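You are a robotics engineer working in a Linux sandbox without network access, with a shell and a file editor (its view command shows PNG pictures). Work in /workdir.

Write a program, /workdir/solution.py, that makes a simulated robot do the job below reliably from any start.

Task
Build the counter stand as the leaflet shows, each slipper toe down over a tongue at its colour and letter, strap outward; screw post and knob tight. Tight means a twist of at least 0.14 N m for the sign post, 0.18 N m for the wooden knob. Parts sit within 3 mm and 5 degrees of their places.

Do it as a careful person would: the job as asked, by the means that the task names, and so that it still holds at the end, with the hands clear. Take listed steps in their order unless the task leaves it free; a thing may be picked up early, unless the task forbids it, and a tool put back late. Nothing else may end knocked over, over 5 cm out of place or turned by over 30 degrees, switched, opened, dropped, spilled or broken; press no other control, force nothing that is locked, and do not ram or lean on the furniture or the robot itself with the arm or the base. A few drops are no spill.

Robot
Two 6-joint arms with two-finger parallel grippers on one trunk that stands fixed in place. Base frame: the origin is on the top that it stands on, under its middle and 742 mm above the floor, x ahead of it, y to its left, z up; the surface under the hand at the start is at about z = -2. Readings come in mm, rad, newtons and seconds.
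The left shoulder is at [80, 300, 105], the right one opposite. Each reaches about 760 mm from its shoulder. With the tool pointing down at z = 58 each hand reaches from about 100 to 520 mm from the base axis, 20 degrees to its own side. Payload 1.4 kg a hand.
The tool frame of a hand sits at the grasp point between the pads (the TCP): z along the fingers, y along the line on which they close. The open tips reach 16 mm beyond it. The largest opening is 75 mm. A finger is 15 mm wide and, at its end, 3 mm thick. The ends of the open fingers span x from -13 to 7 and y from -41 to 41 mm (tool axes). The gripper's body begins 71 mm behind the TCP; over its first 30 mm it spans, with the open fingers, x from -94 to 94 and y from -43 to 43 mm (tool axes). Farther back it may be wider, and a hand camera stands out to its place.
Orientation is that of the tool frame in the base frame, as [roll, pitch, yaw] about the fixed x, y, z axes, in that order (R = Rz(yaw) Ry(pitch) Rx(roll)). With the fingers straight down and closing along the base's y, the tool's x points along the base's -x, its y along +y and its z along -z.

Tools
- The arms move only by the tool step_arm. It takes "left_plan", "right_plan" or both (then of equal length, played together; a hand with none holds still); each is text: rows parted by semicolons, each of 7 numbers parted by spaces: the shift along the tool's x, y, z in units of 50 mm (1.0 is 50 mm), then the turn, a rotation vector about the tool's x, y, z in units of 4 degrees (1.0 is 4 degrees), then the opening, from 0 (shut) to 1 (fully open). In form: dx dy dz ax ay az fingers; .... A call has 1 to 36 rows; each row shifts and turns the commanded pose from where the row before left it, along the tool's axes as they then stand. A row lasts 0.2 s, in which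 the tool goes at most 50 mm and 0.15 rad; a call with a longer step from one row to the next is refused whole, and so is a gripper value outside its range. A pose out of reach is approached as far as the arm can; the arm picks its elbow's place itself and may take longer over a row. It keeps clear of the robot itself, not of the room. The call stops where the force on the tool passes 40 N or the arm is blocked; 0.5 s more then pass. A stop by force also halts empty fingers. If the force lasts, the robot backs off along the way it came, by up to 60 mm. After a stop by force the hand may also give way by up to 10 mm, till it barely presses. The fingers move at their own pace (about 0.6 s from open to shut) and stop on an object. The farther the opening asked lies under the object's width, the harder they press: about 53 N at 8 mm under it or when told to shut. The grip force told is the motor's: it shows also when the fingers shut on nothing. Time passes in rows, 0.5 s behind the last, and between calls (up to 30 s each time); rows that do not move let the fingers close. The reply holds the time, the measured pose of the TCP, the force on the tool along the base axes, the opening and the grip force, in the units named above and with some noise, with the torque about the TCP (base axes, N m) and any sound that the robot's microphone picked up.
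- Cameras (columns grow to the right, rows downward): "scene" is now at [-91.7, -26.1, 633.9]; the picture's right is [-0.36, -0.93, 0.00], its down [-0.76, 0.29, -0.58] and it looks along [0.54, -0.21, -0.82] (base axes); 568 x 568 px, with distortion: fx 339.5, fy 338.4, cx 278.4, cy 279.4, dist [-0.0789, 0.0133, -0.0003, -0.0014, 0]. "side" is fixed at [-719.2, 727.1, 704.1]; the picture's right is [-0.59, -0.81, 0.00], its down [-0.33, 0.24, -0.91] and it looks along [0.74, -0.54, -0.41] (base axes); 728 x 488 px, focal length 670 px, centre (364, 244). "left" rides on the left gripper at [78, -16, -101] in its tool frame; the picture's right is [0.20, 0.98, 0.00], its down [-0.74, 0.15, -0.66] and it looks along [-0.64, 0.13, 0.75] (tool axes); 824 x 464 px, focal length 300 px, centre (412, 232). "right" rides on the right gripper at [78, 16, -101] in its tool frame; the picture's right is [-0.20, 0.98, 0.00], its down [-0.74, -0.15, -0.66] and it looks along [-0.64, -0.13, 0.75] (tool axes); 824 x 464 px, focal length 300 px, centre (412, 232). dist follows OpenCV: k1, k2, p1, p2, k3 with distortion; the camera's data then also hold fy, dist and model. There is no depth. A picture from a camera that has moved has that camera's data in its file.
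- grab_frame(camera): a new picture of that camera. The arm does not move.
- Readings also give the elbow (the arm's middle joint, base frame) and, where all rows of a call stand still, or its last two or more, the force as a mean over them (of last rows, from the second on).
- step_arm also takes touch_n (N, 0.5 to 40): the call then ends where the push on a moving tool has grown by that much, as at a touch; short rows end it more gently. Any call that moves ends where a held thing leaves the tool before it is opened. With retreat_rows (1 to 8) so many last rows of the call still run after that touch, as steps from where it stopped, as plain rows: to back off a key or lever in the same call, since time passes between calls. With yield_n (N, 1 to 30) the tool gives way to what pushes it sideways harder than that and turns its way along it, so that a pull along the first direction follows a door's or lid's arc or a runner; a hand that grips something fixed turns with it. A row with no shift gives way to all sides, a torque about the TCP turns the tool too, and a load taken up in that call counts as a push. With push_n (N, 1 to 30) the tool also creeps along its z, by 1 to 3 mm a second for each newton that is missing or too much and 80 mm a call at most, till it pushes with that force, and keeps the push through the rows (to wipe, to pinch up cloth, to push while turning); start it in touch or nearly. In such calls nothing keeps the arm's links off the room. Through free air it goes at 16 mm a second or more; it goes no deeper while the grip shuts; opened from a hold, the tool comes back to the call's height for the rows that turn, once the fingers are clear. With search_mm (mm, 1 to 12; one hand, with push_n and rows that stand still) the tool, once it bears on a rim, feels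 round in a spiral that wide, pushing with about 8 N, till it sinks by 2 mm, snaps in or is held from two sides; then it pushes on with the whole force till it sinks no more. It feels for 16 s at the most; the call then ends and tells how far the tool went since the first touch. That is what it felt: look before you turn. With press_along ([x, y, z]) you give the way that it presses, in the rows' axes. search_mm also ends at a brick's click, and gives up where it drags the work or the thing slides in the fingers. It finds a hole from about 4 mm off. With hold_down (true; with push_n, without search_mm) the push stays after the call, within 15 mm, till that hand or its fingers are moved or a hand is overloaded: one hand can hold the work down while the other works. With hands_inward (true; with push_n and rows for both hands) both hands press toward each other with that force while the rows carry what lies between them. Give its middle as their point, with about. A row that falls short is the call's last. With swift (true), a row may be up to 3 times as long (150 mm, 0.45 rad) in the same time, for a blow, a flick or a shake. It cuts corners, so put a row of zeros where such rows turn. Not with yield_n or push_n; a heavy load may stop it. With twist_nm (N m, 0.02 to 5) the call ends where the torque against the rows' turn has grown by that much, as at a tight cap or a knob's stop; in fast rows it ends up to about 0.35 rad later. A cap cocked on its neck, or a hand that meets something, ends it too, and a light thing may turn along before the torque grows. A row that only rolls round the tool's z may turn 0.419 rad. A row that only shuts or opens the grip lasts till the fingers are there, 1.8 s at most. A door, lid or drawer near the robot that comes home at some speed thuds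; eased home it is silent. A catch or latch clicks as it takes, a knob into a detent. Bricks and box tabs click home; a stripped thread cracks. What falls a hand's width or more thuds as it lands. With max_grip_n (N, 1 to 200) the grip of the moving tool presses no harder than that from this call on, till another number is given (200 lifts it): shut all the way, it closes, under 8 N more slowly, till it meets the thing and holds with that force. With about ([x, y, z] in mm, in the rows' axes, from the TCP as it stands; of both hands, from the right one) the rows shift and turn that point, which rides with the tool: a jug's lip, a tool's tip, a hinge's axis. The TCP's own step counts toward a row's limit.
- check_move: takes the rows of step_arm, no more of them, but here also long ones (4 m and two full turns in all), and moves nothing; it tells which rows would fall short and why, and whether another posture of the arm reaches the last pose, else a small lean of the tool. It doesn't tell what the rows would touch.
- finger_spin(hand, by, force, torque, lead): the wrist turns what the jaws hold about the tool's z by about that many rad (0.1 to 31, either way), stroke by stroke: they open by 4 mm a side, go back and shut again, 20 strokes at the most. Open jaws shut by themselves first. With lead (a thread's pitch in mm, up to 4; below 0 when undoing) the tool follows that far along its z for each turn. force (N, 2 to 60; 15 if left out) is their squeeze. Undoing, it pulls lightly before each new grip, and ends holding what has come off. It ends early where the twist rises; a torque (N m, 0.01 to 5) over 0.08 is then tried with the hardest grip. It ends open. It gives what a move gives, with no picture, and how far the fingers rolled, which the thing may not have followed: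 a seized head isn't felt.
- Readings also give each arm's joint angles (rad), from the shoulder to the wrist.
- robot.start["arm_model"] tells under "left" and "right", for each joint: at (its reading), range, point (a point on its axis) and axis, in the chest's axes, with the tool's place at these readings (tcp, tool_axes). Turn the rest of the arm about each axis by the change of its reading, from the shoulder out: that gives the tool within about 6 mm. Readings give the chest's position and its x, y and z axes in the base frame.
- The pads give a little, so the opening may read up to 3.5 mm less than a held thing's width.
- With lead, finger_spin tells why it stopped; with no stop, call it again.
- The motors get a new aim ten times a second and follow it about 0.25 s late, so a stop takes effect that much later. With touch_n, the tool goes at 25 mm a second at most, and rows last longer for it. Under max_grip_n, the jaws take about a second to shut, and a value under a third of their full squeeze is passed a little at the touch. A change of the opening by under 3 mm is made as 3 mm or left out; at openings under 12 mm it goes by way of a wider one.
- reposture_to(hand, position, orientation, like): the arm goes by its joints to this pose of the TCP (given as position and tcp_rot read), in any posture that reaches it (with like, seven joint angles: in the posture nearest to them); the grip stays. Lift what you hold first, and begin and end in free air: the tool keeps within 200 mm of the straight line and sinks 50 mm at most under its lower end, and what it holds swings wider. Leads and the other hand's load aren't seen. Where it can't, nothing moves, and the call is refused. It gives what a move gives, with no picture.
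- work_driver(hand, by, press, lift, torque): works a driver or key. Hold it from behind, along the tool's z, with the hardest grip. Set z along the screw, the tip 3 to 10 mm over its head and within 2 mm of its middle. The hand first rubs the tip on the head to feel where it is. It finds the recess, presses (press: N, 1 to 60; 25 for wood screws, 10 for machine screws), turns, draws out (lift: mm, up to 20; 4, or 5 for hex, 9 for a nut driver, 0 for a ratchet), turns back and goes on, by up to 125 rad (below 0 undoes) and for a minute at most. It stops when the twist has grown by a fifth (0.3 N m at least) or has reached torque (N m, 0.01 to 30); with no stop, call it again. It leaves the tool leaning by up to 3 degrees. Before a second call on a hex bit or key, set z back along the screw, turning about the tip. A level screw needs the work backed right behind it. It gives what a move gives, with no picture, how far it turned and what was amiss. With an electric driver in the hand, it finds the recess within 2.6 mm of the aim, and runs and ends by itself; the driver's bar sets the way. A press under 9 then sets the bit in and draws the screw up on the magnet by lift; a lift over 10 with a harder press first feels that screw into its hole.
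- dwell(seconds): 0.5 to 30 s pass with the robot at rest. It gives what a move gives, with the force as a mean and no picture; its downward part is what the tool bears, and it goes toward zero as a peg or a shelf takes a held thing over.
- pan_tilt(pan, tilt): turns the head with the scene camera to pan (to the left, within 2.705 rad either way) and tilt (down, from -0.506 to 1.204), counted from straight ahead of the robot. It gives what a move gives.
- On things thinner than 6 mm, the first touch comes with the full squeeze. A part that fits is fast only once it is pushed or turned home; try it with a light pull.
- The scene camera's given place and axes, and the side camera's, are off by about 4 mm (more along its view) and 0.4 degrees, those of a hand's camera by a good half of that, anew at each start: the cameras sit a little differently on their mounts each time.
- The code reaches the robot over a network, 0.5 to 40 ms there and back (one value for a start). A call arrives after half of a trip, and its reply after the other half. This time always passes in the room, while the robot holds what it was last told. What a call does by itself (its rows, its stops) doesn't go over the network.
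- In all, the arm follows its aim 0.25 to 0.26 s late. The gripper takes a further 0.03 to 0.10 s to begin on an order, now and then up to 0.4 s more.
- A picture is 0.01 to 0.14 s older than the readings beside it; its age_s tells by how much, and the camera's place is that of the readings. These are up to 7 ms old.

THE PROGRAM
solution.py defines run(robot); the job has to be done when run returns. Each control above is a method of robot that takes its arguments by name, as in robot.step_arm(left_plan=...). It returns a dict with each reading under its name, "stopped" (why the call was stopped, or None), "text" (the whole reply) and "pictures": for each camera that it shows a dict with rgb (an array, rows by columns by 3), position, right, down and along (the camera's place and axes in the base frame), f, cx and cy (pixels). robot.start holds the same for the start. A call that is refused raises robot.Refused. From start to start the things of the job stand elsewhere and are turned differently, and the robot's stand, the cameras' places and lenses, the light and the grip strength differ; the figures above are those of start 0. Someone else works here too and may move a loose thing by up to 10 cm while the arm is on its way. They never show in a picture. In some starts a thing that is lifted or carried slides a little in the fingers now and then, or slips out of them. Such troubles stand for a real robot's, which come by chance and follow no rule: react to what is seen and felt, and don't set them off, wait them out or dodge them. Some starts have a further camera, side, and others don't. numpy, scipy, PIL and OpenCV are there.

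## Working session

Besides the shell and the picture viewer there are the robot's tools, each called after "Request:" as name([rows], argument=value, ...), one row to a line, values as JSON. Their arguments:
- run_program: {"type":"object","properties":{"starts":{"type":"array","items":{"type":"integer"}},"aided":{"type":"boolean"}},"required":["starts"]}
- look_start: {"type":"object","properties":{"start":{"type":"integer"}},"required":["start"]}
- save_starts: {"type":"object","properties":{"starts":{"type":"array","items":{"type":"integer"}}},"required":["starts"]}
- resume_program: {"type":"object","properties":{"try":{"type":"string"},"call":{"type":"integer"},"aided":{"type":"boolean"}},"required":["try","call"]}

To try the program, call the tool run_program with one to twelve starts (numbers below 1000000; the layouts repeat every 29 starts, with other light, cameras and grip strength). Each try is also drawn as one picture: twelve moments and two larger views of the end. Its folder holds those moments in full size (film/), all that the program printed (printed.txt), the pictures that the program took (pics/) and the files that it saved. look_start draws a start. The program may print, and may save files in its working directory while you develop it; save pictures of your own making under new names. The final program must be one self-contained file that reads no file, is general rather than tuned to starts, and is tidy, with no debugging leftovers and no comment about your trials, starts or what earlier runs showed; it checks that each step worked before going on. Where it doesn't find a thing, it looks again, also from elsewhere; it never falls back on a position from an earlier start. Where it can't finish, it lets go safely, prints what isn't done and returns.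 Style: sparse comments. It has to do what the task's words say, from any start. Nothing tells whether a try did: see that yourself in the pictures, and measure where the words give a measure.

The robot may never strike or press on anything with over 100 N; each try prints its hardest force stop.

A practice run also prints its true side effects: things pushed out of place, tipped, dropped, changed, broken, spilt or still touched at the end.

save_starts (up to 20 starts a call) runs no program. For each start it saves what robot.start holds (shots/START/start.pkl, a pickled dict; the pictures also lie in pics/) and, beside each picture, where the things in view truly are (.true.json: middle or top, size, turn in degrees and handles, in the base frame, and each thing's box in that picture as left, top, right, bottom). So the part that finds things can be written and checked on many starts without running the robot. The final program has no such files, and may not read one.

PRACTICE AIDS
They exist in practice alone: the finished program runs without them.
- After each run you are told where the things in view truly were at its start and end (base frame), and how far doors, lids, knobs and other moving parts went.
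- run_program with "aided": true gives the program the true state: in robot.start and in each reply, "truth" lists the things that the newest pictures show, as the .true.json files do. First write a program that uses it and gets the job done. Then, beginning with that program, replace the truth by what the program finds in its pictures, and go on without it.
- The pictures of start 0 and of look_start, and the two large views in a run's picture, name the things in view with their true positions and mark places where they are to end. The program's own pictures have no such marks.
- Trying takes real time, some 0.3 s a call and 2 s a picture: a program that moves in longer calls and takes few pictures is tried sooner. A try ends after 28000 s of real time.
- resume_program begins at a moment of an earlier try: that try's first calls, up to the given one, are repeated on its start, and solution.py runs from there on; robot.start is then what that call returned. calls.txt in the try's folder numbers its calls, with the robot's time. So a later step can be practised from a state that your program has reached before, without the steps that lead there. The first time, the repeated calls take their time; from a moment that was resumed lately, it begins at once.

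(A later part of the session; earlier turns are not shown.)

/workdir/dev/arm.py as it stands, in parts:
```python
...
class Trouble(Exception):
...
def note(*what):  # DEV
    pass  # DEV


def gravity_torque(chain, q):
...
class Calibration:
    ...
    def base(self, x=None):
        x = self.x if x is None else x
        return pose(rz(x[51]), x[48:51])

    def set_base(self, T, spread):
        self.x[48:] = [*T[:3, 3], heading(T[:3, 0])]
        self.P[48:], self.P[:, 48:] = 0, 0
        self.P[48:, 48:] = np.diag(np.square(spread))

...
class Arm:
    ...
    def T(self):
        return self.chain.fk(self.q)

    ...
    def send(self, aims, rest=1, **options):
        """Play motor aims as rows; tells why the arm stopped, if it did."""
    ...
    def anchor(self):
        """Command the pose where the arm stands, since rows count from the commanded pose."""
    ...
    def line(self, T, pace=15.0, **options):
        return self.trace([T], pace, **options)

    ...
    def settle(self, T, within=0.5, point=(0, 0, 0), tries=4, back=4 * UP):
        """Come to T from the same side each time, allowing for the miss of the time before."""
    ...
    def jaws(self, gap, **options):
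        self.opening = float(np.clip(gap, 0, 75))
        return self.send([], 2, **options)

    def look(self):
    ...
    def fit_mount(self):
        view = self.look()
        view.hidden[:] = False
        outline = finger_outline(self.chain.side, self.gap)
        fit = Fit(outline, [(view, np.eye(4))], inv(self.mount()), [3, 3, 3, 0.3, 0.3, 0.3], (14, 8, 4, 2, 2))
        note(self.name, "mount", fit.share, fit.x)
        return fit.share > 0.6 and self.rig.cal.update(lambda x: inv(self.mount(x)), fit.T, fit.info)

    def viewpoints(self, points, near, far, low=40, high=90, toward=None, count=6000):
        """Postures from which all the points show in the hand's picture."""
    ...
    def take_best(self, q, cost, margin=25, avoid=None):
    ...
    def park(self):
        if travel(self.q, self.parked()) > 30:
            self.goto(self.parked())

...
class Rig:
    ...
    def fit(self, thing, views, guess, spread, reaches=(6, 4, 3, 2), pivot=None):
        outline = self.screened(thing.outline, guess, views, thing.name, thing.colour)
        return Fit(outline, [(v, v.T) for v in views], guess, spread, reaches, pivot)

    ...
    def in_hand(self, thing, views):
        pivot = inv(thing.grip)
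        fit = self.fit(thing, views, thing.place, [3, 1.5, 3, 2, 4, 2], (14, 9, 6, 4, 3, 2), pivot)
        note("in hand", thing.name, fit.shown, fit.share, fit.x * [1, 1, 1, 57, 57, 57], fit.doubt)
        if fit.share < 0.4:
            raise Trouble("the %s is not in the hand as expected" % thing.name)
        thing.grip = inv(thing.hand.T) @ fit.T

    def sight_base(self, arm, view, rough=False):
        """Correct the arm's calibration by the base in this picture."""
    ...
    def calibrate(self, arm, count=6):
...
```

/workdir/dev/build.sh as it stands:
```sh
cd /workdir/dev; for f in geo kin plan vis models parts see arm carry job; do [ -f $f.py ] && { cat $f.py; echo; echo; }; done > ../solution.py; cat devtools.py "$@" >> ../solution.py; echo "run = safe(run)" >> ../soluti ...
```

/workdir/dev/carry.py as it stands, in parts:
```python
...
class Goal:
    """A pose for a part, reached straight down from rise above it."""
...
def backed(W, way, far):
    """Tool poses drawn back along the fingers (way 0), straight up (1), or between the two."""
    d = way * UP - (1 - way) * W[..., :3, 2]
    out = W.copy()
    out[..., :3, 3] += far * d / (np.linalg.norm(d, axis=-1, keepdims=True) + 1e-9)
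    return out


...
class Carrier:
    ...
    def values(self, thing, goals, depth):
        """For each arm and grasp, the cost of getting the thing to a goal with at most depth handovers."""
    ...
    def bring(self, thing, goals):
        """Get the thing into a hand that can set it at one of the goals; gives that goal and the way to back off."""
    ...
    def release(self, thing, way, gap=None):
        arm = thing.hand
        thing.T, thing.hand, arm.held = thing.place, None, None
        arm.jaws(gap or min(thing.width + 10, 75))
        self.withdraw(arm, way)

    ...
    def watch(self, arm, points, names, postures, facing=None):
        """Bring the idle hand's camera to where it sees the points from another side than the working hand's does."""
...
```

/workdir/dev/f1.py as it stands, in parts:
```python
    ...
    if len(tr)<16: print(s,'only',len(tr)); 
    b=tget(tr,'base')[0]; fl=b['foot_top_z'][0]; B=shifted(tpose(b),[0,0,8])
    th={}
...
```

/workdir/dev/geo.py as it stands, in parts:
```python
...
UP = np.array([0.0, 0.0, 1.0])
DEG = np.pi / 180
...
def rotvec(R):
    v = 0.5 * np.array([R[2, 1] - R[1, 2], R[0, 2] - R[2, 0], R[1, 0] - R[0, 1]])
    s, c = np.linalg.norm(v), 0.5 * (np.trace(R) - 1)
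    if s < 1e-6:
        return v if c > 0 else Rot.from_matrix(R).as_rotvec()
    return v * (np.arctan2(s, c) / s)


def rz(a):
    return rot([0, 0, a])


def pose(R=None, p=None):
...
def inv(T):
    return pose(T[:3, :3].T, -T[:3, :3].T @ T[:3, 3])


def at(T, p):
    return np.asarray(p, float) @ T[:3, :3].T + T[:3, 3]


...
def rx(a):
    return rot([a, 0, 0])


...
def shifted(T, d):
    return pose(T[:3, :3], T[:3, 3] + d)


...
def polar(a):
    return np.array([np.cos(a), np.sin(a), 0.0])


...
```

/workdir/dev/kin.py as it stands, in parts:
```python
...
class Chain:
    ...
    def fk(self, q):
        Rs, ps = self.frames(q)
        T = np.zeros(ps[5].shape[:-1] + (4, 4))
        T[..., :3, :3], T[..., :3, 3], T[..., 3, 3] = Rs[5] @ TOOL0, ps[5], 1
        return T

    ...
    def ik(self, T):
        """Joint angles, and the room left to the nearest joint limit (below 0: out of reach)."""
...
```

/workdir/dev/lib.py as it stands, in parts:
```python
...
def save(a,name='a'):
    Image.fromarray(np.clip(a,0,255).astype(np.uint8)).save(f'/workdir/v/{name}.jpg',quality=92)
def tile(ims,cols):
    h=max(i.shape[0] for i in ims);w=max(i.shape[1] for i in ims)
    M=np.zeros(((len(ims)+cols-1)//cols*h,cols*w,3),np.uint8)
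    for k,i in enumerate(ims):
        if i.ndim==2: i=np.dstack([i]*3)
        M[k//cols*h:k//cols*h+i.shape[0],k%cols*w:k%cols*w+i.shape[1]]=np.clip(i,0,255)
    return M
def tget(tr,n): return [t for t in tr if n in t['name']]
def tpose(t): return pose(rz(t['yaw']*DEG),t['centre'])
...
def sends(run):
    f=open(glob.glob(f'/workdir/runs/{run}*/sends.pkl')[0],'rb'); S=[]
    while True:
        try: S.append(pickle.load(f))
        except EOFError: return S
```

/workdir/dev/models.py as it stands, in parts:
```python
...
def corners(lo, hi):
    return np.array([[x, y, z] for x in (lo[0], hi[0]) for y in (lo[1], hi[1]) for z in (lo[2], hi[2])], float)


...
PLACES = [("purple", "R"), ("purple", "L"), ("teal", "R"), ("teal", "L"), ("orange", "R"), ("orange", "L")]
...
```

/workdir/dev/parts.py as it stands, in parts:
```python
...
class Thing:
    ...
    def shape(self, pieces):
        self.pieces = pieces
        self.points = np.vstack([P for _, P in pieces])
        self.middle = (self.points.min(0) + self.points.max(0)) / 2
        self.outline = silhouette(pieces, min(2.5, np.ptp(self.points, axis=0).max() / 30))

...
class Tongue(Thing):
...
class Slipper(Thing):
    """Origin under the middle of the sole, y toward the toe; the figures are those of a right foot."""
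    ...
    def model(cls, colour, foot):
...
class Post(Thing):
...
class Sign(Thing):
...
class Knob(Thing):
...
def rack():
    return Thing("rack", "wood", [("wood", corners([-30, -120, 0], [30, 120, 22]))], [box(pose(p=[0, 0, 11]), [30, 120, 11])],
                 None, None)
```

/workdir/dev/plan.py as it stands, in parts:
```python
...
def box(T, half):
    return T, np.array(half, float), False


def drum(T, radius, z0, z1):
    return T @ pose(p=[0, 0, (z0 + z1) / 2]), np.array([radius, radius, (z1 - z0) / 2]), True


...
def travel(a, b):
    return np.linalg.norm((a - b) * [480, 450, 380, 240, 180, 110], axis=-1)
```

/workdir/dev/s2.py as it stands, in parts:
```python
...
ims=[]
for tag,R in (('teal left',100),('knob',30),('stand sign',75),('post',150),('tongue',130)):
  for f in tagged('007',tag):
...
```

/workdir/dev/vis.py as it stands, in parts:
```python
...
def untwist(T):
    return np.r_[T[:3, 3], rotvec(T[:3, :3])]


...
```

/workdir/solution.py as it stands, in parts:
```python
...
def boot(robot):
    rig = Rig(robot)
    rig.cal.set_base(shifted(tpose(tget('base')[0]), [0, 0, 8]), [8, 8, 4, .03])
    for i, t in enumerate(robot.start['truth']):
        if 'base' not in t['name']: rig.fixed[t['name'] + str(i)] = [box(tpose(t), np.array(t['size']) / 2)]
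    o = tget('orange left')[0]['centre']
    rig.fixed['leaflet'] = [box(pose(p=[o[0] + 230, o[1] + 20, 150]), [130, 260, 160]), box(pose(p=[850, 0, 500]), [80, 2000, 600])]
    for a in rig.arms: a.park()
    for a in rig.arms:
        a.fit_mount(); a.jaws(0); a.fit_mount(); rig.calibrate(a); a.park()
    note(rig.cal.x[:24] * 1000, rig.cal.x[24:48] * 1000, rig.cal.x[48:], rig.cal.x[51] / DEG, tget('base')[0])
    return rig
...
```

View /workdir/v/a.jpg

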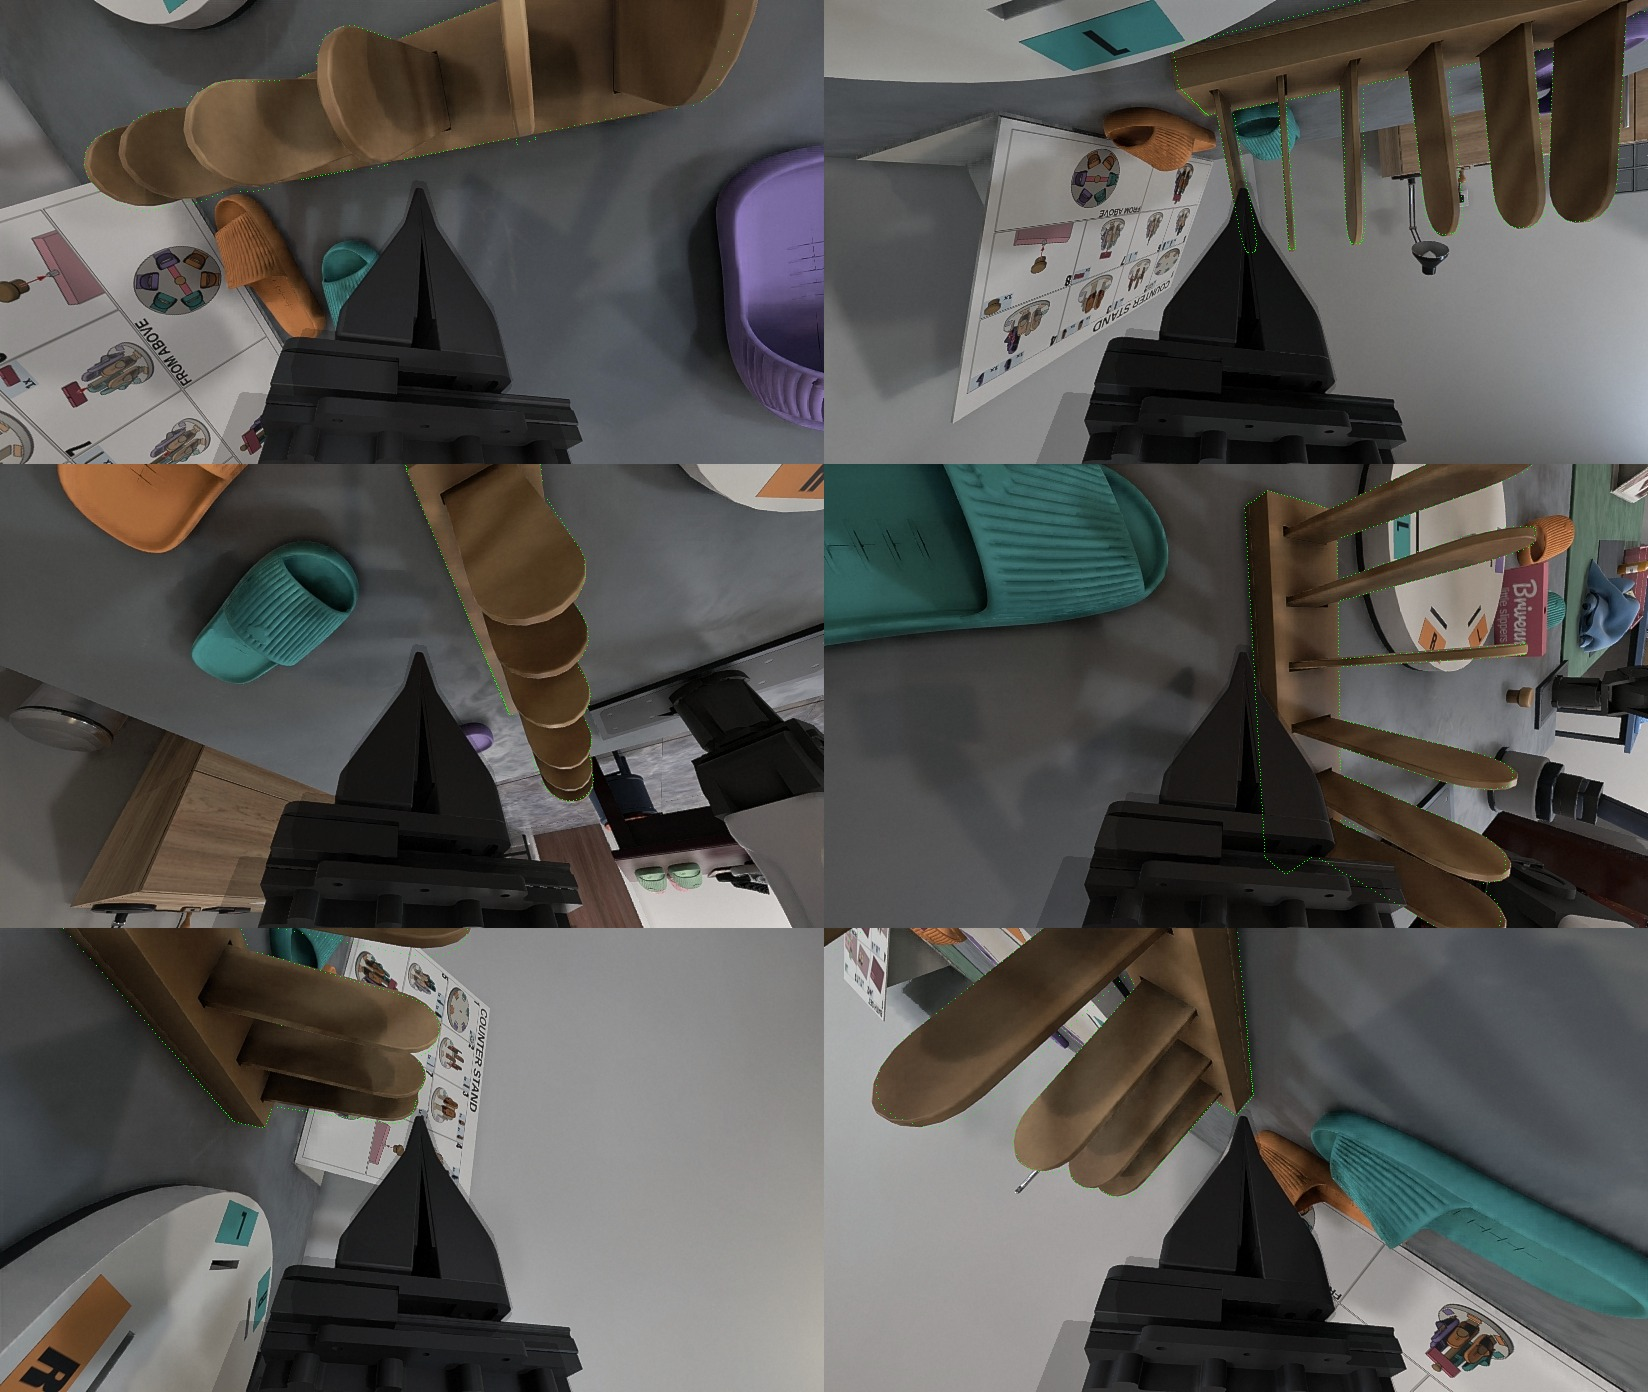

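```bash
cd /workdir/dev
cat > tboot.py <<'E'
def tframe(rig): return rig.cal.base() @ inv(rig.B0)
def tfind(self, thing):
    if thing.name.startswith('tongue'): raise Trouble('lost tongue')
    t = [t for t in self.robot.truth + self.robot.start['truth'] if thing.key in t['name']][0]
    thing.T = shifted(tpose(t), [0, 0, -t['size'][2] / 2]); thing.T[:3, 3] += self.cal.base()[:3, 3] - self.B0[:3, 3]
Rig.find = tfind
def boot(robot, B=None):
    rig = Rig(robot)
    rig.B0 = shifted(tpose(tget('base')[0]), [0, 0, 8])
    rig.cal.set_base(rig.B0, [8, 8, 4, .03])
    def add(o, key): o.key = key; rig.things[o.name] = o; rig.find(o); return o
    for c, f in PLACES:
        o = add(Slipper(c + ' ' + f, c), c + (' left' if f == 'L' else ' right')); o.foot = f; o.shape(o.model(c, f))
    add(Post(), 'post'); add(Sign(), 'stand sign'); add(Knob(), 'knob')
    ts = tget('tongue'); r = rig.things['rack'] = rack()
    r.T = pose(rz(ts[0]['yaw'] * DEG), np.mean([t['centre'] for t in ts], 0) - 66 * UP)
    for i in range(6):
        o = rig.things['tongue %d' % i] = Tongue('tongue %d' % i); o.T = r.T @ pose(p=[0, -100 + 40 * i, 5])
    o = tget('orange left')[0]['centre']
    rig.fixed['leaflet'] = [box(pose(p=[o[0] + 230, o[1] + 20, 150]), [130, 260, 160]), box(pose(p=[850, 0, 500]), [80, 2000, 600])]
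    rig.fixed['block'] = [drum(rig.things['post'].T, 36, -14, 0)]
    for a in rig.arms: a.park()
    for a in rig.arms[::-1]:
        a.fit_mount(); a.jaws(0); a.fit_mount(); rig.calibrate(a, 5)
        if a.name == 'right': a.park()
    for o in rig.things.values(): o.T = shifted(o.T, rig.cal.base()[:3, 3] - rig.B0[:3, 3])
    return rig
def look_rack(rig):
    r = rig.things['rack']; a = rig.arms[0]; ts = [rig.things['tongue %d' % i] for i in range(6)]
    q, C = a.viewpoints(at(r.T, corners([-20, -110, 20], [20, 110, 125])), 200, 350, 15, 55, count=30000)
    d = at(inv(r.T), C[:, :3, 3])
    a.take_best(q, np.linalg.norm(d, axis=1) + np.abs(d[:, 1]) + .1 * travel(q, a.q), 30); v = a.look()
    f = rig.fit(r, [v], r.T, [5, 5, 1, .1, .1, 2], (10, 6, 4, 2)); note('rack', f.share, f.x); r.T = f.T
    for i, o in enumerate(ts): o.T = r.T @ pose(p=[0, -100 + 40 * i, 5])
    for o in ts:
        F = [rig.fit(o, [v], o.T @ pose(rx(k * DEG), [0, k * .15, 0]), [.3, .4, .3, .7, .2, .3], (4, 3, 2)) for k in (-3, 0, 3)]
        f = max(F, key=lambda f: f.met); o.T = f.T; note(o.name, [round(f.share, 2) for f in F], untwist(inv(r.T) @ o.T) * [1, 1, 1, 57, 57, 57])
def observe(rig, o, goal):
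    V = [a.look() for a in (o.hand, o.hand.other)]
    for v in V: rig.sight_base(v.arm, v)
    rig.in_hand(o, V)
    e = untwist(inv(goal) @ o.place); note('  OFF', e * [1, 1, 1, 57, 57, 57]); return e
def off(o, goal): return untwist(inv(goal) @ o.place) * [1, 1, 1, 57, 57, 57]
E
cat > t6.py <<'E'
def run(robot):
    rig = boot(robot); look_rack(rig); car = Carrier(rig)
    B = rig.cal.base()
    slots = sorted(range(6), key=lambda k: -at(B, polar(k * 60 * DEG) * 82)[0])
    for i, k in enumerate(slots):
        o = rig.things['tongue %d' % i]; rig.tag = o.name
        L = [pose(rz((k * 60 + a) * DEG), polar(k * 60 * DEG) * 82) for a in (90, -90)]
        goals = [Goal(shifted(rig.cal.base() @ l, -18 * UP), 40) for l in L]
        g, way = car.bring(o, goals); l = L[goals.index(g)]; a = o.hand
        mouth = lambda z=0: shifted(rig.cal.base() @ l, z * UP)
        tool = lambda z: mouth(z) @ inv(o.grip)
        car.travel(a, a.chain.ik(tool(20))[0])
        car.watch(a, at(mouth(), corners([-18, 0, 2], [18, 0, 70])), [o.name], a.chain.ik(np.array([tool(20), tool(-18), backed(tool(-18), way, 50)]))[0], mouth()[:3, 1])
        observe(rig, o, mouth())
        a.line(tool(6), 6)
        for t in range(5):
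            a.settle(tool(2), .5, o.grip[:3, 3], 3)
            observe(rig, o, mouth())
            a.line(tool(-4), 1.5); note('  down', off(o, mouth()), a.force)
            e = observe(rig, o, mouth())
            if e[2] < -1.5: break
            if i % 2:
                W = a.T; aim = a.motors.fk(a.aim)
                for R in (1.5, 3, 5):
                    Ts = [shifted(aim, mouth()[:3, :3] @ (polar(u) * R * min(1, u / 3, (19 - u) / 3) + [-e[0], -e[1], 0])) for u in np.linspace(1, 19, 19)]
                    a.send(a.motors.ik(np.array(Ts))[0]); note('  wiggle', R, off(o, mouth()), a.force)
                    if off(o, mouth())[2] < -1.8: break
                if off(o, mouth())[2] < -1.8: break
        else:
            note('search'); a.line(tool(-1), 1.5)
            a.send([], 3, push_n=5, search_mm=3, press_along=(a.T[:3, :3].T @ -UP).tolist()); note(rig.reply['text'][-400:]); a.anchor()
            if observe(rig, o, mouth())[2] > -1.5: return
        for z in (-12, -18, -22, -26, -30):
            a.line(tool(z), 3); note('  push', z, off(o, mouth()), a.force)
            if off(o, mouth())[2] > z + 4: break
        observe(rig, o, mouth())
        a.line(tool(off(o, mouth())[2] - .5), 3)
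        car.release(o, way); rig.free_slots.remove(k)
        V = [x.look() for x in rig.arms]; f = rig.fit(o, V, o.T, [2, 2, 3, 3, 2, 2]); o.T = f.T
        note('DONE', i, 'tries', t, f.share, off(o, mouth()), [(t['centre'], t['tilt'], t['foot_top_z']) for t in tget('tongue') if np.linalg.norm(t['centre'] - at(o.T, o.middle)) < 20])
E
sh build.sh tboot.py t6.py
```

```text
(no output)
```

Request:
run_program(starts=[6], aided=true)

```text
start 6: the program ran to its end; ended at 416 s after 262 calls; force stops 0; side effects: none; picture: runs/009_start6/film.png
truly, at the start (base frame, mm): stand base middle [376.0, 105.0, 20.0], turned -90.0 degrees; small orange right-foot slipper middle [366.0, -208.0, 24.0], turned 2.0 degrees; small orange left-foot slipper middle [490.0, 437.0, 24.0], turned -176.0 degrees; small purple right-foot slipper middle [194.0, 447.0, 24.0], turned 89.0 degrees; small purple left-foot slipper middle [509.0, -249.0, 24.0], turned -13.0 degrees; small teal right-foot slipper middle [90.0, -116.0, 24.0], turned -83.0 degrees; small teal left-foot slipper middle [350.0, 491.0, 24.0], turned 169.0 degrees; wooden tongue middle [283.0, 288.0, 66.0], turned -90.0 degrees; wooden tongue middle [317.0, 287.0, 66.0], turned -90.0 degrees; wooden tongue middle [357.0, 287.0, 66.0], turned -90.0 degrees; wooden tongue middle [403.0, 287.0, 66.0], turned -90.0 degrees; wooden tongue middle [443.0, 287.0, 66.0], turned -90.0 degrees; wooden tongue middle [477.0, 286.0, 66.0], turned -90.0 degrees; stand sign middle [612.0, -95.0, 25.0], turned -109.0 degrees; sign post middle [581.0, 29.0, 139.0], turned -117.0 degrees; wooden knob middle [181.0, -25.0, 14.0], turned 99.0 degrees
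truly, at the end (base frame, mm): stand base middle [376.0, 105.0, 20.0], turned -90.0 degrees; small orange right-foot slipper middle [366.0, -208.0, 24.0], turned 2.0 degrees; small orange left-foot slipper middle [490.0, 437.0, 24.0], turned -176.0 degrees; small purple right-foot slipper middle [194.0, 447.0, 24.0], turned 89.0 degrees; small purple left-foot slipper middle [509.0, -249.0, 24.0], turned -13.0 degrees; small teal right-foot slipper middle [90.0, -116.0, 24.0], turned -83.0 degrees; small teal left-foot slipper middle [350.0, 491.0, 24.0], turned 169.0 degrees; wooden tongue middle [448.0, 145.0, 67.0], turned -59.0 degrees; wooden tongue middle [425.0, 26.0, 46.0], turned 58.0 degrees; wooden tongue middle [377.0, 185.0, 67.0], turned -180.0 degrees; wooden tongue middle [376.0, 23.0, 67.0], turned 179.0 degrees; wooden tongue middle [304.0, 147.0, 67.0], turned -120.0 degrees; wooden tongue middle [305.0, 64.0, 67.0], turned -59.0 degrees; stand sign middle [612.0, -95.0, 25.0], turned -109.0 degrees; sign post middle [581.0, 29.0, 139.0], turned -117.0 degrees; wooden knob middle [181.0, -25.0, 14.0], turned 99.0 degrees
```

```bash
cd /workdir && grep -A3 -m1 check runs/009_start6/log.txt; sed -n '/rack/,$p' runs/009_start6/log.txt | grep -vE ' pic |check|^[a-z]|base .* True|settle' | cut -c1-190 | sed 's/  */ /g' | head -120
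```

```text
   0.0 check every row is in reach
   6.6    reply: every row is in reach 
   6.6 check every row is in reach
  10.1   pic 5 right 
 82.2 rack 0.96 [-2.33 3.6 -1.94 -0. -0. -0.04]
 82.2 tongue 0 [0.89, 0.29, 0.0] [ 0.01 -100.6 4.96 -3.08 -0.01 0.32]
 82.2 tongue 1 [0.0, 0.08, 0.87] [ 0.02 -59.73 4.95 2.84 -0.02 0.27]
 82.2 tongue 2 [0.0, 0.77, 0.95] [ 0.02 -19.67 4.95 2.77 -0. 0.19]
 82.2 tongue 3 [0.91, 0.02, 0.0] [ 0.01 19.72 4.98 -3.2 0. -0.05]
 82.2 tongue 4 [0.87, 0.05, 0.0] [ 0.03 59.7 4.96 -3.25 0.01 -0.04]
 82.2 tongue 5 [0.06, 0.54, 0.83] [ 0. 100.46 4.99 2.87 0. -0.06]
 82.2 TAKE tongue 0 left grasp 80 [ 0. 0. 93.] [ 0. 0.5 -0.87] 36 cost 0.62 1.27 0.00
 82.2 reply: every row is in reach 
 87.0 confirm tongue 0 22 0.92 [ 1.69 -0.16 -0.15 0. 0.27 0.02] [0.74 1.51 0.71 0.48 0.42 1. ]
 92.2 closed 34.80 36 52.20 [3. 0.2 0.38] [ 2.09 0.83 1.39 -0.05 0.48 0.13]
 94.1 bring tongue 0 left 0.65
 94.1 reply: every row is in reach 
 102.1 reply: every row is in reach 
 108.1 in hand tongue 0 134 0.89 [ 0.72 1.07 -1.69 0.88 -0.16 1.23] [0.39 0.29 0.29 0.37 0.37 0.51]
 108.1 OFF [-4.76 1.23 20.54 0.71 0.5 -1.35]
 116.4 in hand tongue 0 128 0.90 [-0.68 0.37 0.5 0.3 0.33 -0.33] [0.34 0.26 0.25 0.36 0.32 0.52]
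 116.4 OFF [-0.66 -0.57 -0.4 -0.47 -0.23 -0.1 ]
 118.4 down [-0.24 0.37 -4.46 0.25 0.11 -0.05] [ 2. -1.1 2.1]
 118.4 in hand tongue 0 99 0.92 [-0.09 -0. 0.43 0.17 0.44 0.25] [0.45 0.26 0.4 0.4 0.7 0.55]
 118.4 OFF [ 0.18 -0.18 -4.5 -0.19 0.02 -0.38]
 120.3 push -12 [ 0.26 0.09 -10.25 0.18 -0.08 -0.17] [ 4.8 -2.9 3.3]
 122.0 push -18 [ 0.09 0.46 -15.77 0.35 -0.19 -0.18] [ 2.6 -1.4 2.8]
 123.8 push -22 [ 0.34 0.06 -20.47 0.24 -0.22 -0.24] [-0.3 -0.1 1.3]
 125.5 push -26 [ 0.36 0.13 -21.53 0.26 -0.24 -0.26] [ 2.5 -1.6 3.9]
 125.5 in hand tongue 0 75 0.90 [ 0.07 0.03 -0.08 0.16 -0.09 0.17] [0.48 0.29 0.42 0.52 0.87 0.78]
 125.5 OFF [ 0.64 0.14 -20.81 0.4 -0.32 -0.58]
 130.3 DONE 0 tries 0 0.85 [ -0.14 0.43 -22.75 0.08 0.01 -0.59] []
 130.3 TAKE tongue 1 right grasp 36 [ 0. 0. 103.] [-0.87 0. -0.5 ] 4 cost 0.45 0.81 0.00
 130.3 reply: every row is in reach 
 136.5 reply: every row is in reach 
 139.0 confirm tongue 1 81 0.91 [-0.06 -0.06 -0.09 -0.3 0.02 -0.18] [1.98 0.32 0.65 0.2 0.5 0.32]
 144.2 closed 3.00 4 51.50 [-0.95 -0.58 -2.57] [-1.27 -0.9 -1.17 -0.02 0.04 0.02]
 146.2 bring tongue 1 right 0.36
 146.2 reply: every row is in reach 
 152.4 reply: every row is in reach 
 158.9 base right False 21 0.99 [ 0.73 0.31 0.13 -0.21 0.08 -0.05] 0.61
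 158.9 in hand tongue 1 158 0.79 [-2.09 -1.17 -4. 0.25 0.06 0.19] [0.34 0.2 0.4 0.22 0.3 0.28]
 158.9 OFF [ 6.56 0.27 19.02 -0.39 -0.79 -0.28]
 167.2 in hand tongue 1 153 0.78 [ 2.2 0.09 0.68 0.14 -1.97 0.24] [0.52 0.2 0.41 0.22 0.26 0.28]
 167.2 OFF [-3.56 -0.78 -0.32 -0.23 2.07 -0.12]
 169.8 down [-2.42 1.12 -0.52 0.14 0.92 0.06] [-4.2 -3.9 -1.1]
 169.8 in hand tongue 1 152 0.79 [ 1.38 0.05 0.72 -0.07 -0.05 -0.06] [0.42 0.2 0.37 0.22 0.26 0.26]
 169.8 OFF [-2.71 0.59 -1.64 0.15 1.03 0.24]
 171.9 push -12 [-6.69 2.07 -2.75 0.47 1.85 0.26] [-0.8 -0.4 4.3]
 171.9 in hand tongue 1 136 0.78 [ 0.05 -0.03 -0.08 -0.01 0.16 0.17] [2.56 0.2 1.6 0.22 0.29 0.26]
 171.9 OFF [-6.84 1.39 -1.89 0.33 1.81 0.27]
 177.1 DONE 1 tries 0 0.07 [-3.06 0.59 -1.35 0.15 0.84 0.52] []
 177.1 TAKE tongue 2 right grasp 38 [ 0. 0. 103.] [-0.94 0. -0.34] 4 cost 0.89 1.43 0.00
 177.1 reply: every row is in reach 
 183.7 reply: every row is in reach 
 188.7 confirm tongue 2 84 0.82 [ 0.12 -0.14 0.09 -0.13 0.01 -0.01] [1.96 0.31 0.77 0.21 0.5 0.33]
 194.1 closed 3.00 4 52.20 [-0.03 0.25 -3.79] [ 0.4 -0.34 -1.21 -0.05 -0.26 -0.13]
 196.0 bring tongue 2 right 0.55
 196.0 reply: every row is in reach 
 201.6 reply: every row is in reach 
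 206.9 base right False 11 0.46 [ 1.38 -0.76 0.04 -0.01 -0.07 -0.1 ] 0.28
 206.9 in hand tongue 2 127 0.93 [-1.1 -0.93 -3.73 0.8 -0.18 0.26] [0.34 0.2 0.29 0.2 0.29 0.24]
 206.9 OFF [ 3.38 0.65 23.16 -0.5 0.25 -0.67]
 215.4 base right False 16 0.51 [ 0.82 -0.73 0.55 -0.03 0.17 -0.15] 32.03
 215.4 in hand tongue 2 134 0.93 [ 0.79 0.33 1.1 -0.21 0.18 0.03] [0.4 0.19 0.32 0.21 0.31 0.24]
 215.4 OFF [-0.4 0.76 -1.1 0.38 -0.3 0.21]
 217.3 down [-0.4 0.41 -5.12 0.13 -0.12 -0.02] [1.4 4.6 0.8]
 217.3 base right False 20 0.58 [ 0.83 -0.99 0.68 -0.05 0.17 -0.17] 2.28
 217.3 in hand tongue 2 118 0.93 [ 0.03 0.02 -0.08 -0.01 0.06 -0.04] [2.82 0.19 1.06 0.21 0.34 0.23]
 217.3 OFF [-0.23 0.46 -5.12 0.17 -0.17 -0. ]
 219.3 push -12 [ 0.45 1.28 -17.14 -0.03 -0.1 0.03] [2. 6. 0.9]
 220.6 push -18 [ 0.52 1.2 -18.73 -0.03 -0.1 0.04] [-1. -2.8 -0.3]
 222.1 push -22 [ 0.04 0.31 -19.25 -0.07 -0.01 0.11] [-1.3 -3.3 1. ]
 223.8 push -26 [ -1.13 1.13 -23.95 -0.08 0.54 -0.17] [0.5 4.2 3.2]
 225.6 push -30 [ -1.14 1.11 -24.32 -0.06 0.54 -0.17] [-0.3 2.9 3.3]
 225.6 in hand tongue 2 108 0.91 [ 0.33 0.15 -0.92 0.07 0.13 -0.15] [2.83 0.19 1.08 0.2 0.5 0.22]
 225.6 OFF [ 0.3 0.76 -23.9 0.03 0.41 -0.11]
 230.4 DONE 2 tries 0 0.92 [ 0.31 -0.61 -23.17 -1.86 -0.66 -0.21] []
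 230.4 TAKE tongue 3 left grasp 80 [ 0. 0. 93.] [ 0. 0.5 -0.87] 36 cost 0.45 1.17 0.00
 230.4 reply: every row is in reach 
 239.5 reply: every row is in reach 
 249.7 confirm tongue 3 22 0.72 [ 2.05 0.36 -0.03 -0.05 0.25 -0.01] [0.78 1.95 0.8 0.5 0.44 1. ]
 255.4 closed 35.10 36 52.00 [ 1.1 0.49 -3.09] [2.25 0.14 0.08 0.08 0.34 0.12]
 257.4 bring tongue 3 left 0.77
 257.4 reply: every row is in reach 
 264.4 reply: every row is in reach 
 269.1 in hand tongue 3 148 0.74 [ 2.95 0.08 -2.18 -1. 0.4 -1.86] [0.35 0.3 0.26 0.31 0.3 0.48]
 269.1 OFF [ 2.86 -5.22 20.02 -0.4 -0.24 2.06]
 277.4 in hand tongue 3 143 0.71 [ 0.27 0.49 0.49 -0. -0.02 -0.53] [0.42 0.24 0.36 0.33 0.38 0.45]
 277.4 OFF [-1.63 -0.68 3.64 0.02 -0.03 0.55]
 280.0 down [ 0.75 -2.09 -0.16 0.11 0.24 0.18] [ 5.8 -2.7 4.3]
 280.0 in hand tongue 3 165 0.70 [-0.23 0. 0.17 -0.11 0.13 -0.11] [0.3 0.22 0.3 0.29 0.28 0.42]
 280.0 OFF [ 0.48 -2.19 0.1 -0.03 0.33 0.35]
 284.8 wiggle 1.50 [ 1.19 1.22 0.63 0.13 0.56 -0.07] [ 1. -0.5 0.6]
 289.3 wiggle 3 [ 0.23 3.77 0.64 0.36 0.91 -0.32] [0. 0.5 0. ]
 293.8 wiggle 5 [-3.63 7.06 0.35 0.68 1.39 -0.47] [ 2. -0.7 1.3]
 300.2 in hand tongue 3 147 0.76 [-0.04 0.07 -0.08 0.14 0.08 0.09] [0.39 0.22 0.33 0.31 0.34 0.4 ]
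 300.2 OFF [ 0.97 -0.39 2.15 -0.25 -0.21 -0.39]
 302.6 down [ 1.6 -0.77 0.06 -0.03 0.04 -0.19] [ 4.3 -2.2 4.8]
 302.6 base left False 25 0.66 [ 0.48 0.76 -0.68 -0.12 -0.31 -0.04] 0.76
 302.6 in hand tongue 3 154 0.71 [ 1.27 0.06 -1.06 0.21 -0.89 -0.01] [0.29 0.21 0.29 0.29 0.26 0.44]
 302.6 OFF [ 1.83 -0.97 0.33 0.85 -0.19 -0.29]
 307.3 wiggle 1.50 [-0.04 -0.03 -2.77 1.07 0.02 -0.03] [-2.5 0.9 -1.5]
 309.3 push -12 [-0.17 0.33 -9.03 0.54 0.27 0.35] [0.7 0.5 1.6]
 311.2 push -18 [ -0.98 0.08 -13.54 0.5 0.46 0.42] [ 2.6 -0.3 5.3]
 311.2 in hand tongue 3 113 0.70 [-0.93 -0.07 1.26 -0.37 0.8 -0.25] [0.37 0.19 0.27 0.33 0.5 0.48]
 311.2 OFF [ -1.04 -0.25 -13.74 -0.32 0.66 0.95]
 316.2 DONE 3 tries 1 0.62 [ -1.31 -1.07 -13.83 -0.34 0.24 1.47] [([376.0, 23.0, 67.0], 0, [6.0, 128.0])]
 316.2 TAKE tongue 4 left grasp 82 [ 0. 0. 93.] [ 0. 0.64 -0.77] 36 cost 0.47 0.90 0.00
 316.2 reply: every row is in reach 
 320.8 confirm tongue 4 24 0.72 [ 1.28 0.26 -0. -0.03 0.13 -0.01] [0.74 1.96 0.8 0.5 0.43 1. ]
 326.1 closed 35.10 36 52.30 [ 1.54 1.01 -2.34] [ 0.69 0.9 -0.35 -0.01 -0.05 0.14]
 328.0 bring tongue 4 left 0.43
 328.0 reply: every row is in reach 
 333.6 reply: every row is in reach 
 340.6 in hand tongue 4 159 0.62 [ 1.98 0.83 -2.02 -0.23 1.48 -1.65] [0.28 0.28 0.18 0.38 0.25 0.34]
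 340.6 OFF [ 2.34 -8.29 20.04 -1.72 -1.1 1.08]
 348.9 in hand tongue 4 150 0.77 [ 0.24 0.2 0.22 0.26 -0.09 -0.34] [0.22 0.21 0.2 0.33 0.2 0.33]
 348.9 OFF [ 0.87 1.77 1.63 0.09 -0.25 -0.16]
 351.3 down [ 0.13 -0.53 -3.14 0.39 0.03 0.06] [ 3.3 -0.7 1.6]
 351.3 in hand tongue 4 110 0.78 [ 0.06 0.11 0.15 -0.06 -0.03 -0.22] [0.29 0.22 0.27 0.37 0.3 0.39]
 351.3 OFF [ 0.18 -0.2 -3.15 0.45 -0.05 0.24]
 353.5 push -12 [ -0.33 0.22 -13.9 0.25 0.12 0.06] [-0.3 0.6 0.7]
 355.0 push -18 [ -0.4 -0.04 -17.4 0.23 0.15 0.02] [-1.5 -2. 0.9]
```

View /workdir/runs/009_start6/film.png

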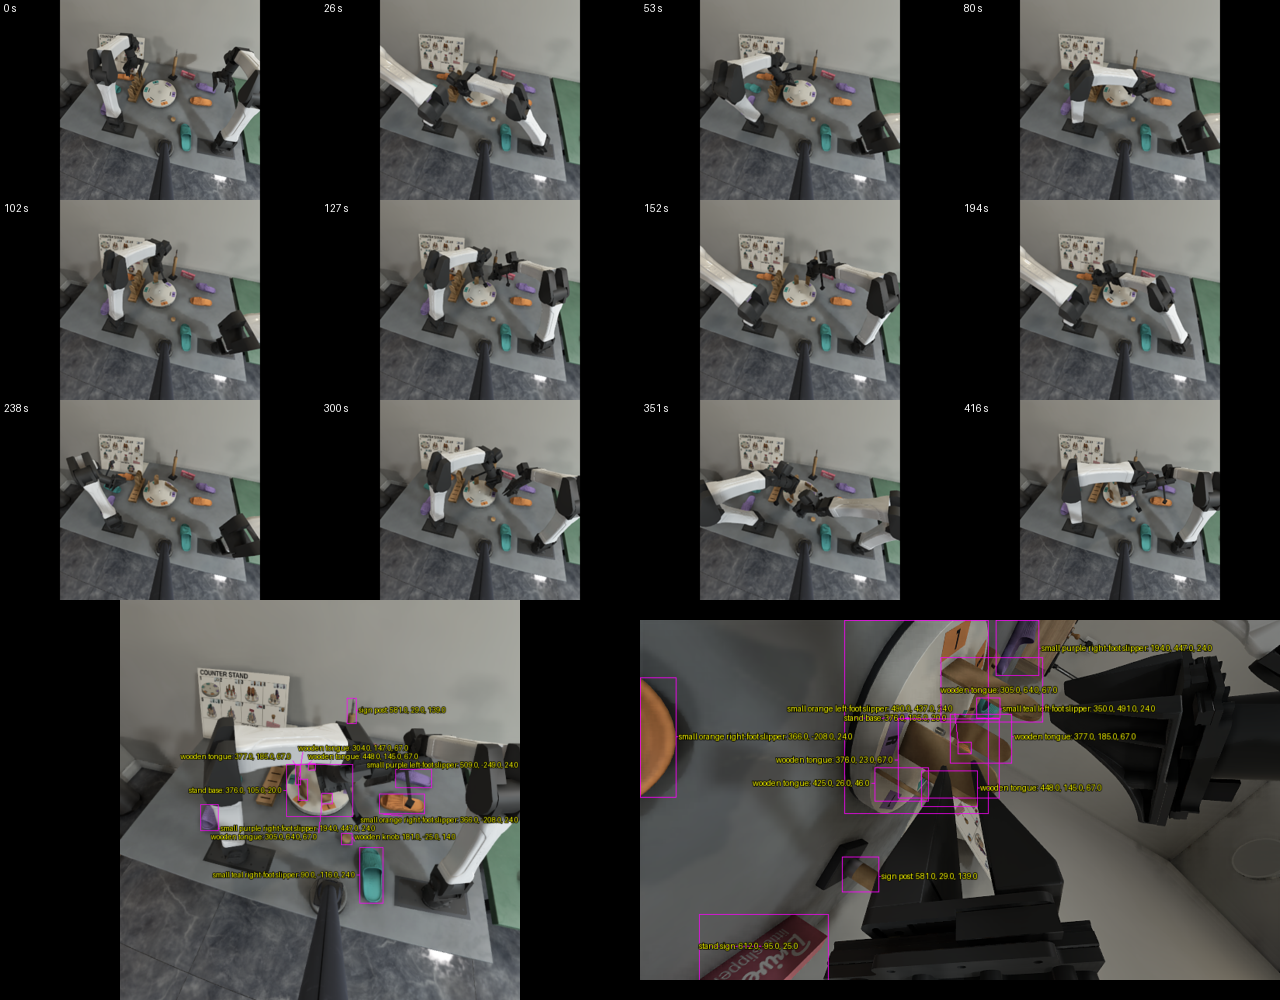

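```bash
cd /workdir/dev && cat >> lib.py <<'E'
def plot(series,w=400,h=260,title=''):
    im=np.full((h,w,3),255,np.uint8); X=np.concatenate([s[0] for s in series]);Y=np.concatenate([s[1] for s in series])
    x0,x1,y0,y1=X.min(),X.max()+1e-9,Y.min(),Y.max()+1e-9
    f=lambda x,y:(int(30+(x-x0)/(x1-x0)*(w-40)),int(h-18-(y-y0)/(y1-y0)*(h-36)))
    if y0<0<y1: cv2.line(im,f(x0,0),f(x1,0),(180,180,180))
    for k,s in enumerate(series):
        for x,y in zip(*s[:2]): cv2.circle(im,f(x,y),2,[(255,0,0),(0,0,255),(0,160,0),(200,120,0),(160,0,160),(0,160,160)][k%6],-1)
    for t,p in ((title,(w//3,12)),('%.3g'%y1,(0,20)),('%.3g'%y0,(0,h-20)),('%.3g'%x0,(25,h-3)),('%.3g'%x1,(w-45,h-3))): cv2.putText(im,t,p,0,.38,(0,0,0))
    return im
E
cat > s9.py <<'E'
from lib import *
ims=[]
for run,arm in (('008_start18','right'),('008_start18','left'),('009_start6','left'),('009_start6','right')):
    c=Chain(arm); R=[]
    for s in sends(run):
        if s['arm']!=arm or len(s['aims'])<7: continue
        A=s['aims']; d=A[-1]-A[-3]
        if run[2]=='9' and np.abs(A[-1]-A[0]).max()<.2: continue
        R.append((gravity_torque(c,s['reading']),(s['aim']-s['reading'])*1000,d*1000,s['reading']))
    g,l,d,q=np.moveaxis(np.array(R),1,0)
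    for j in (0,1,2,3):
        x=g[:,j] if j else q[:,0]
        ims.append(plot([(x[d[:,j]>.8],l[d[:,j]>.8,j]),(x[d[:,j]<-.8],l[d[:,j]<-.8,j])],title='%s %s J%d'%(run[:3],arm,j+1)))
save(tile(ims,4))
E
python3 s9.py
```

```text
(no output)
```

View /workdir/v/a.jpg

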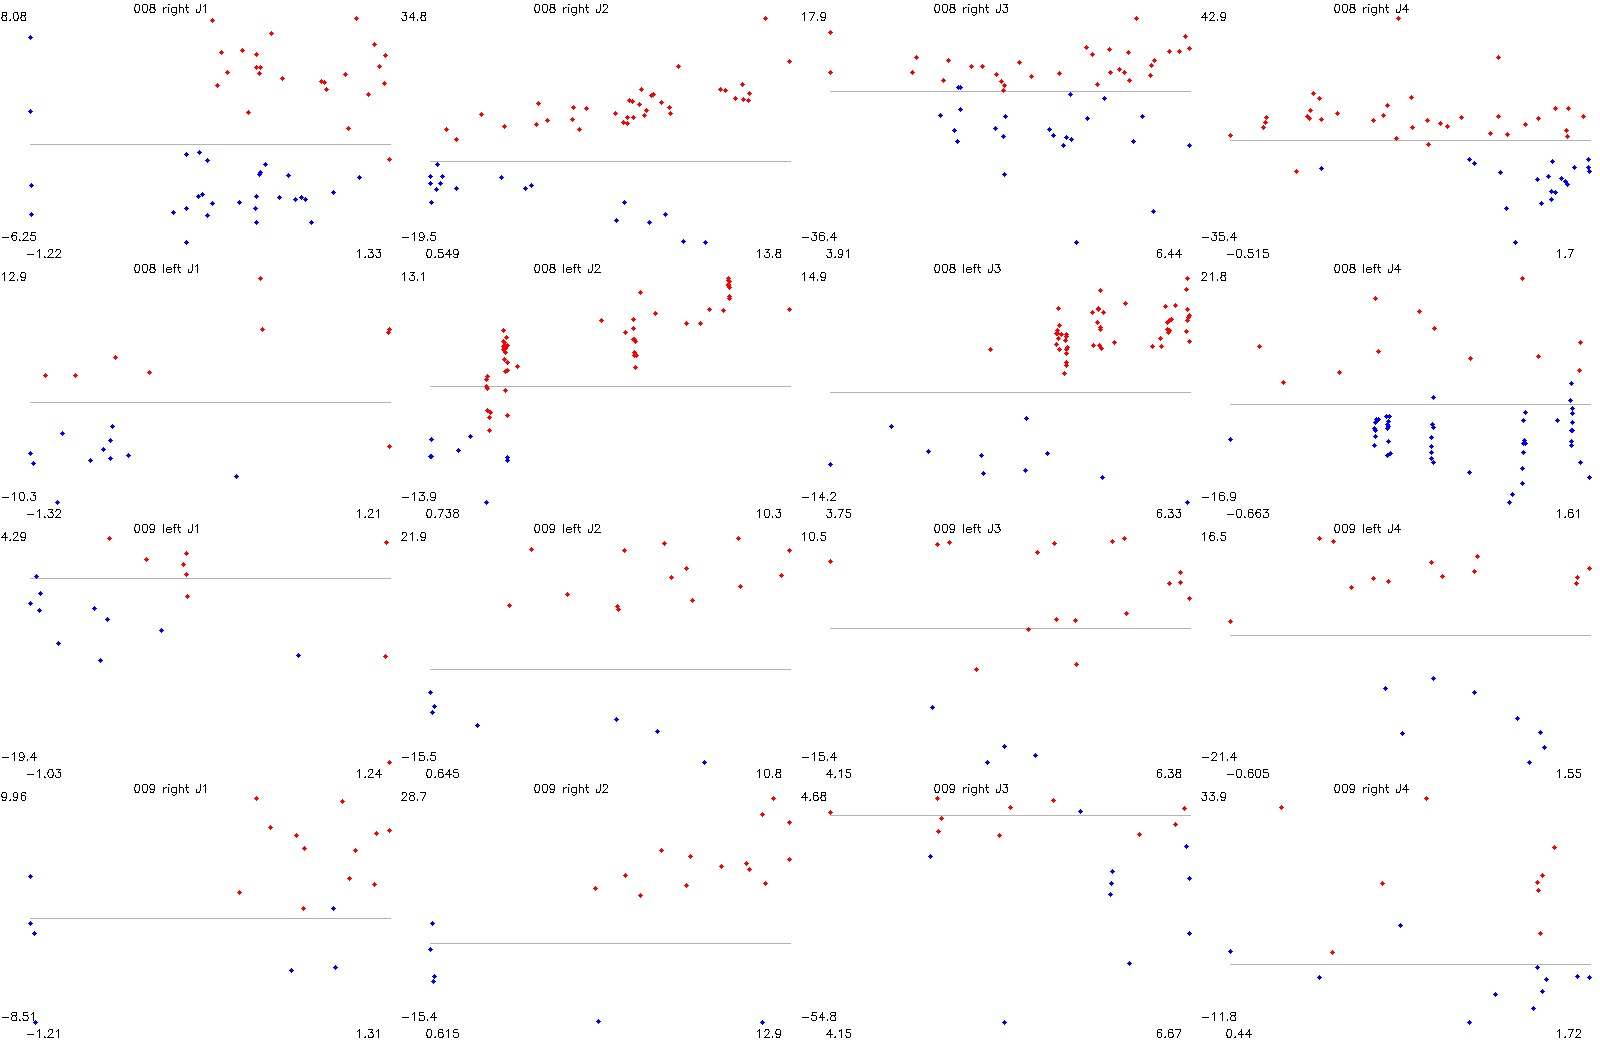

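```bash
cd /workdir/dev && cat > s9.py <<'E'
from lib import *
ims=[]
def LAG(c,q): return (np.array([3.8,4,3.5,6,8,6.5])+np.array([0,1.05,1.05,3,3,0])*np.abs(gravity_torque(c,q)))*1e-3
for run,arm in (('008_start18','right'),('008_start18','left'),('009_start6','left'),('009_start6','right')):
    c=Chain(arm); R=[]; q=None
    for s in sends(run):
        if s['arm']!=arm: continue
        if q is None: q=s['a0']
        for a in np.reshape(s['aims'],(-1,6)): L=LAG(c,a); q=np.clip(q,a-L,a+L)
        A,B=c.fk(q),c.fk(s['reading'])
        R.append(np.r_[s['n'],B[:3,3]-A[:3,3],rotvec(B[:3,:3]@A[:3,:3].T)*1000])
    R=np.array(R); k=np.arange(len(R))
    ims.append(plot([(k,R[:,j]) for j in (1,2,3)],800,260,run+arm+' mm')); ims.append(plot([(k,R[:,j]) for j in (4,5,6)],800,260,'mrad'))
save(tile(ims,2))
E
python3 s9.py
```

```text
(no output)
```

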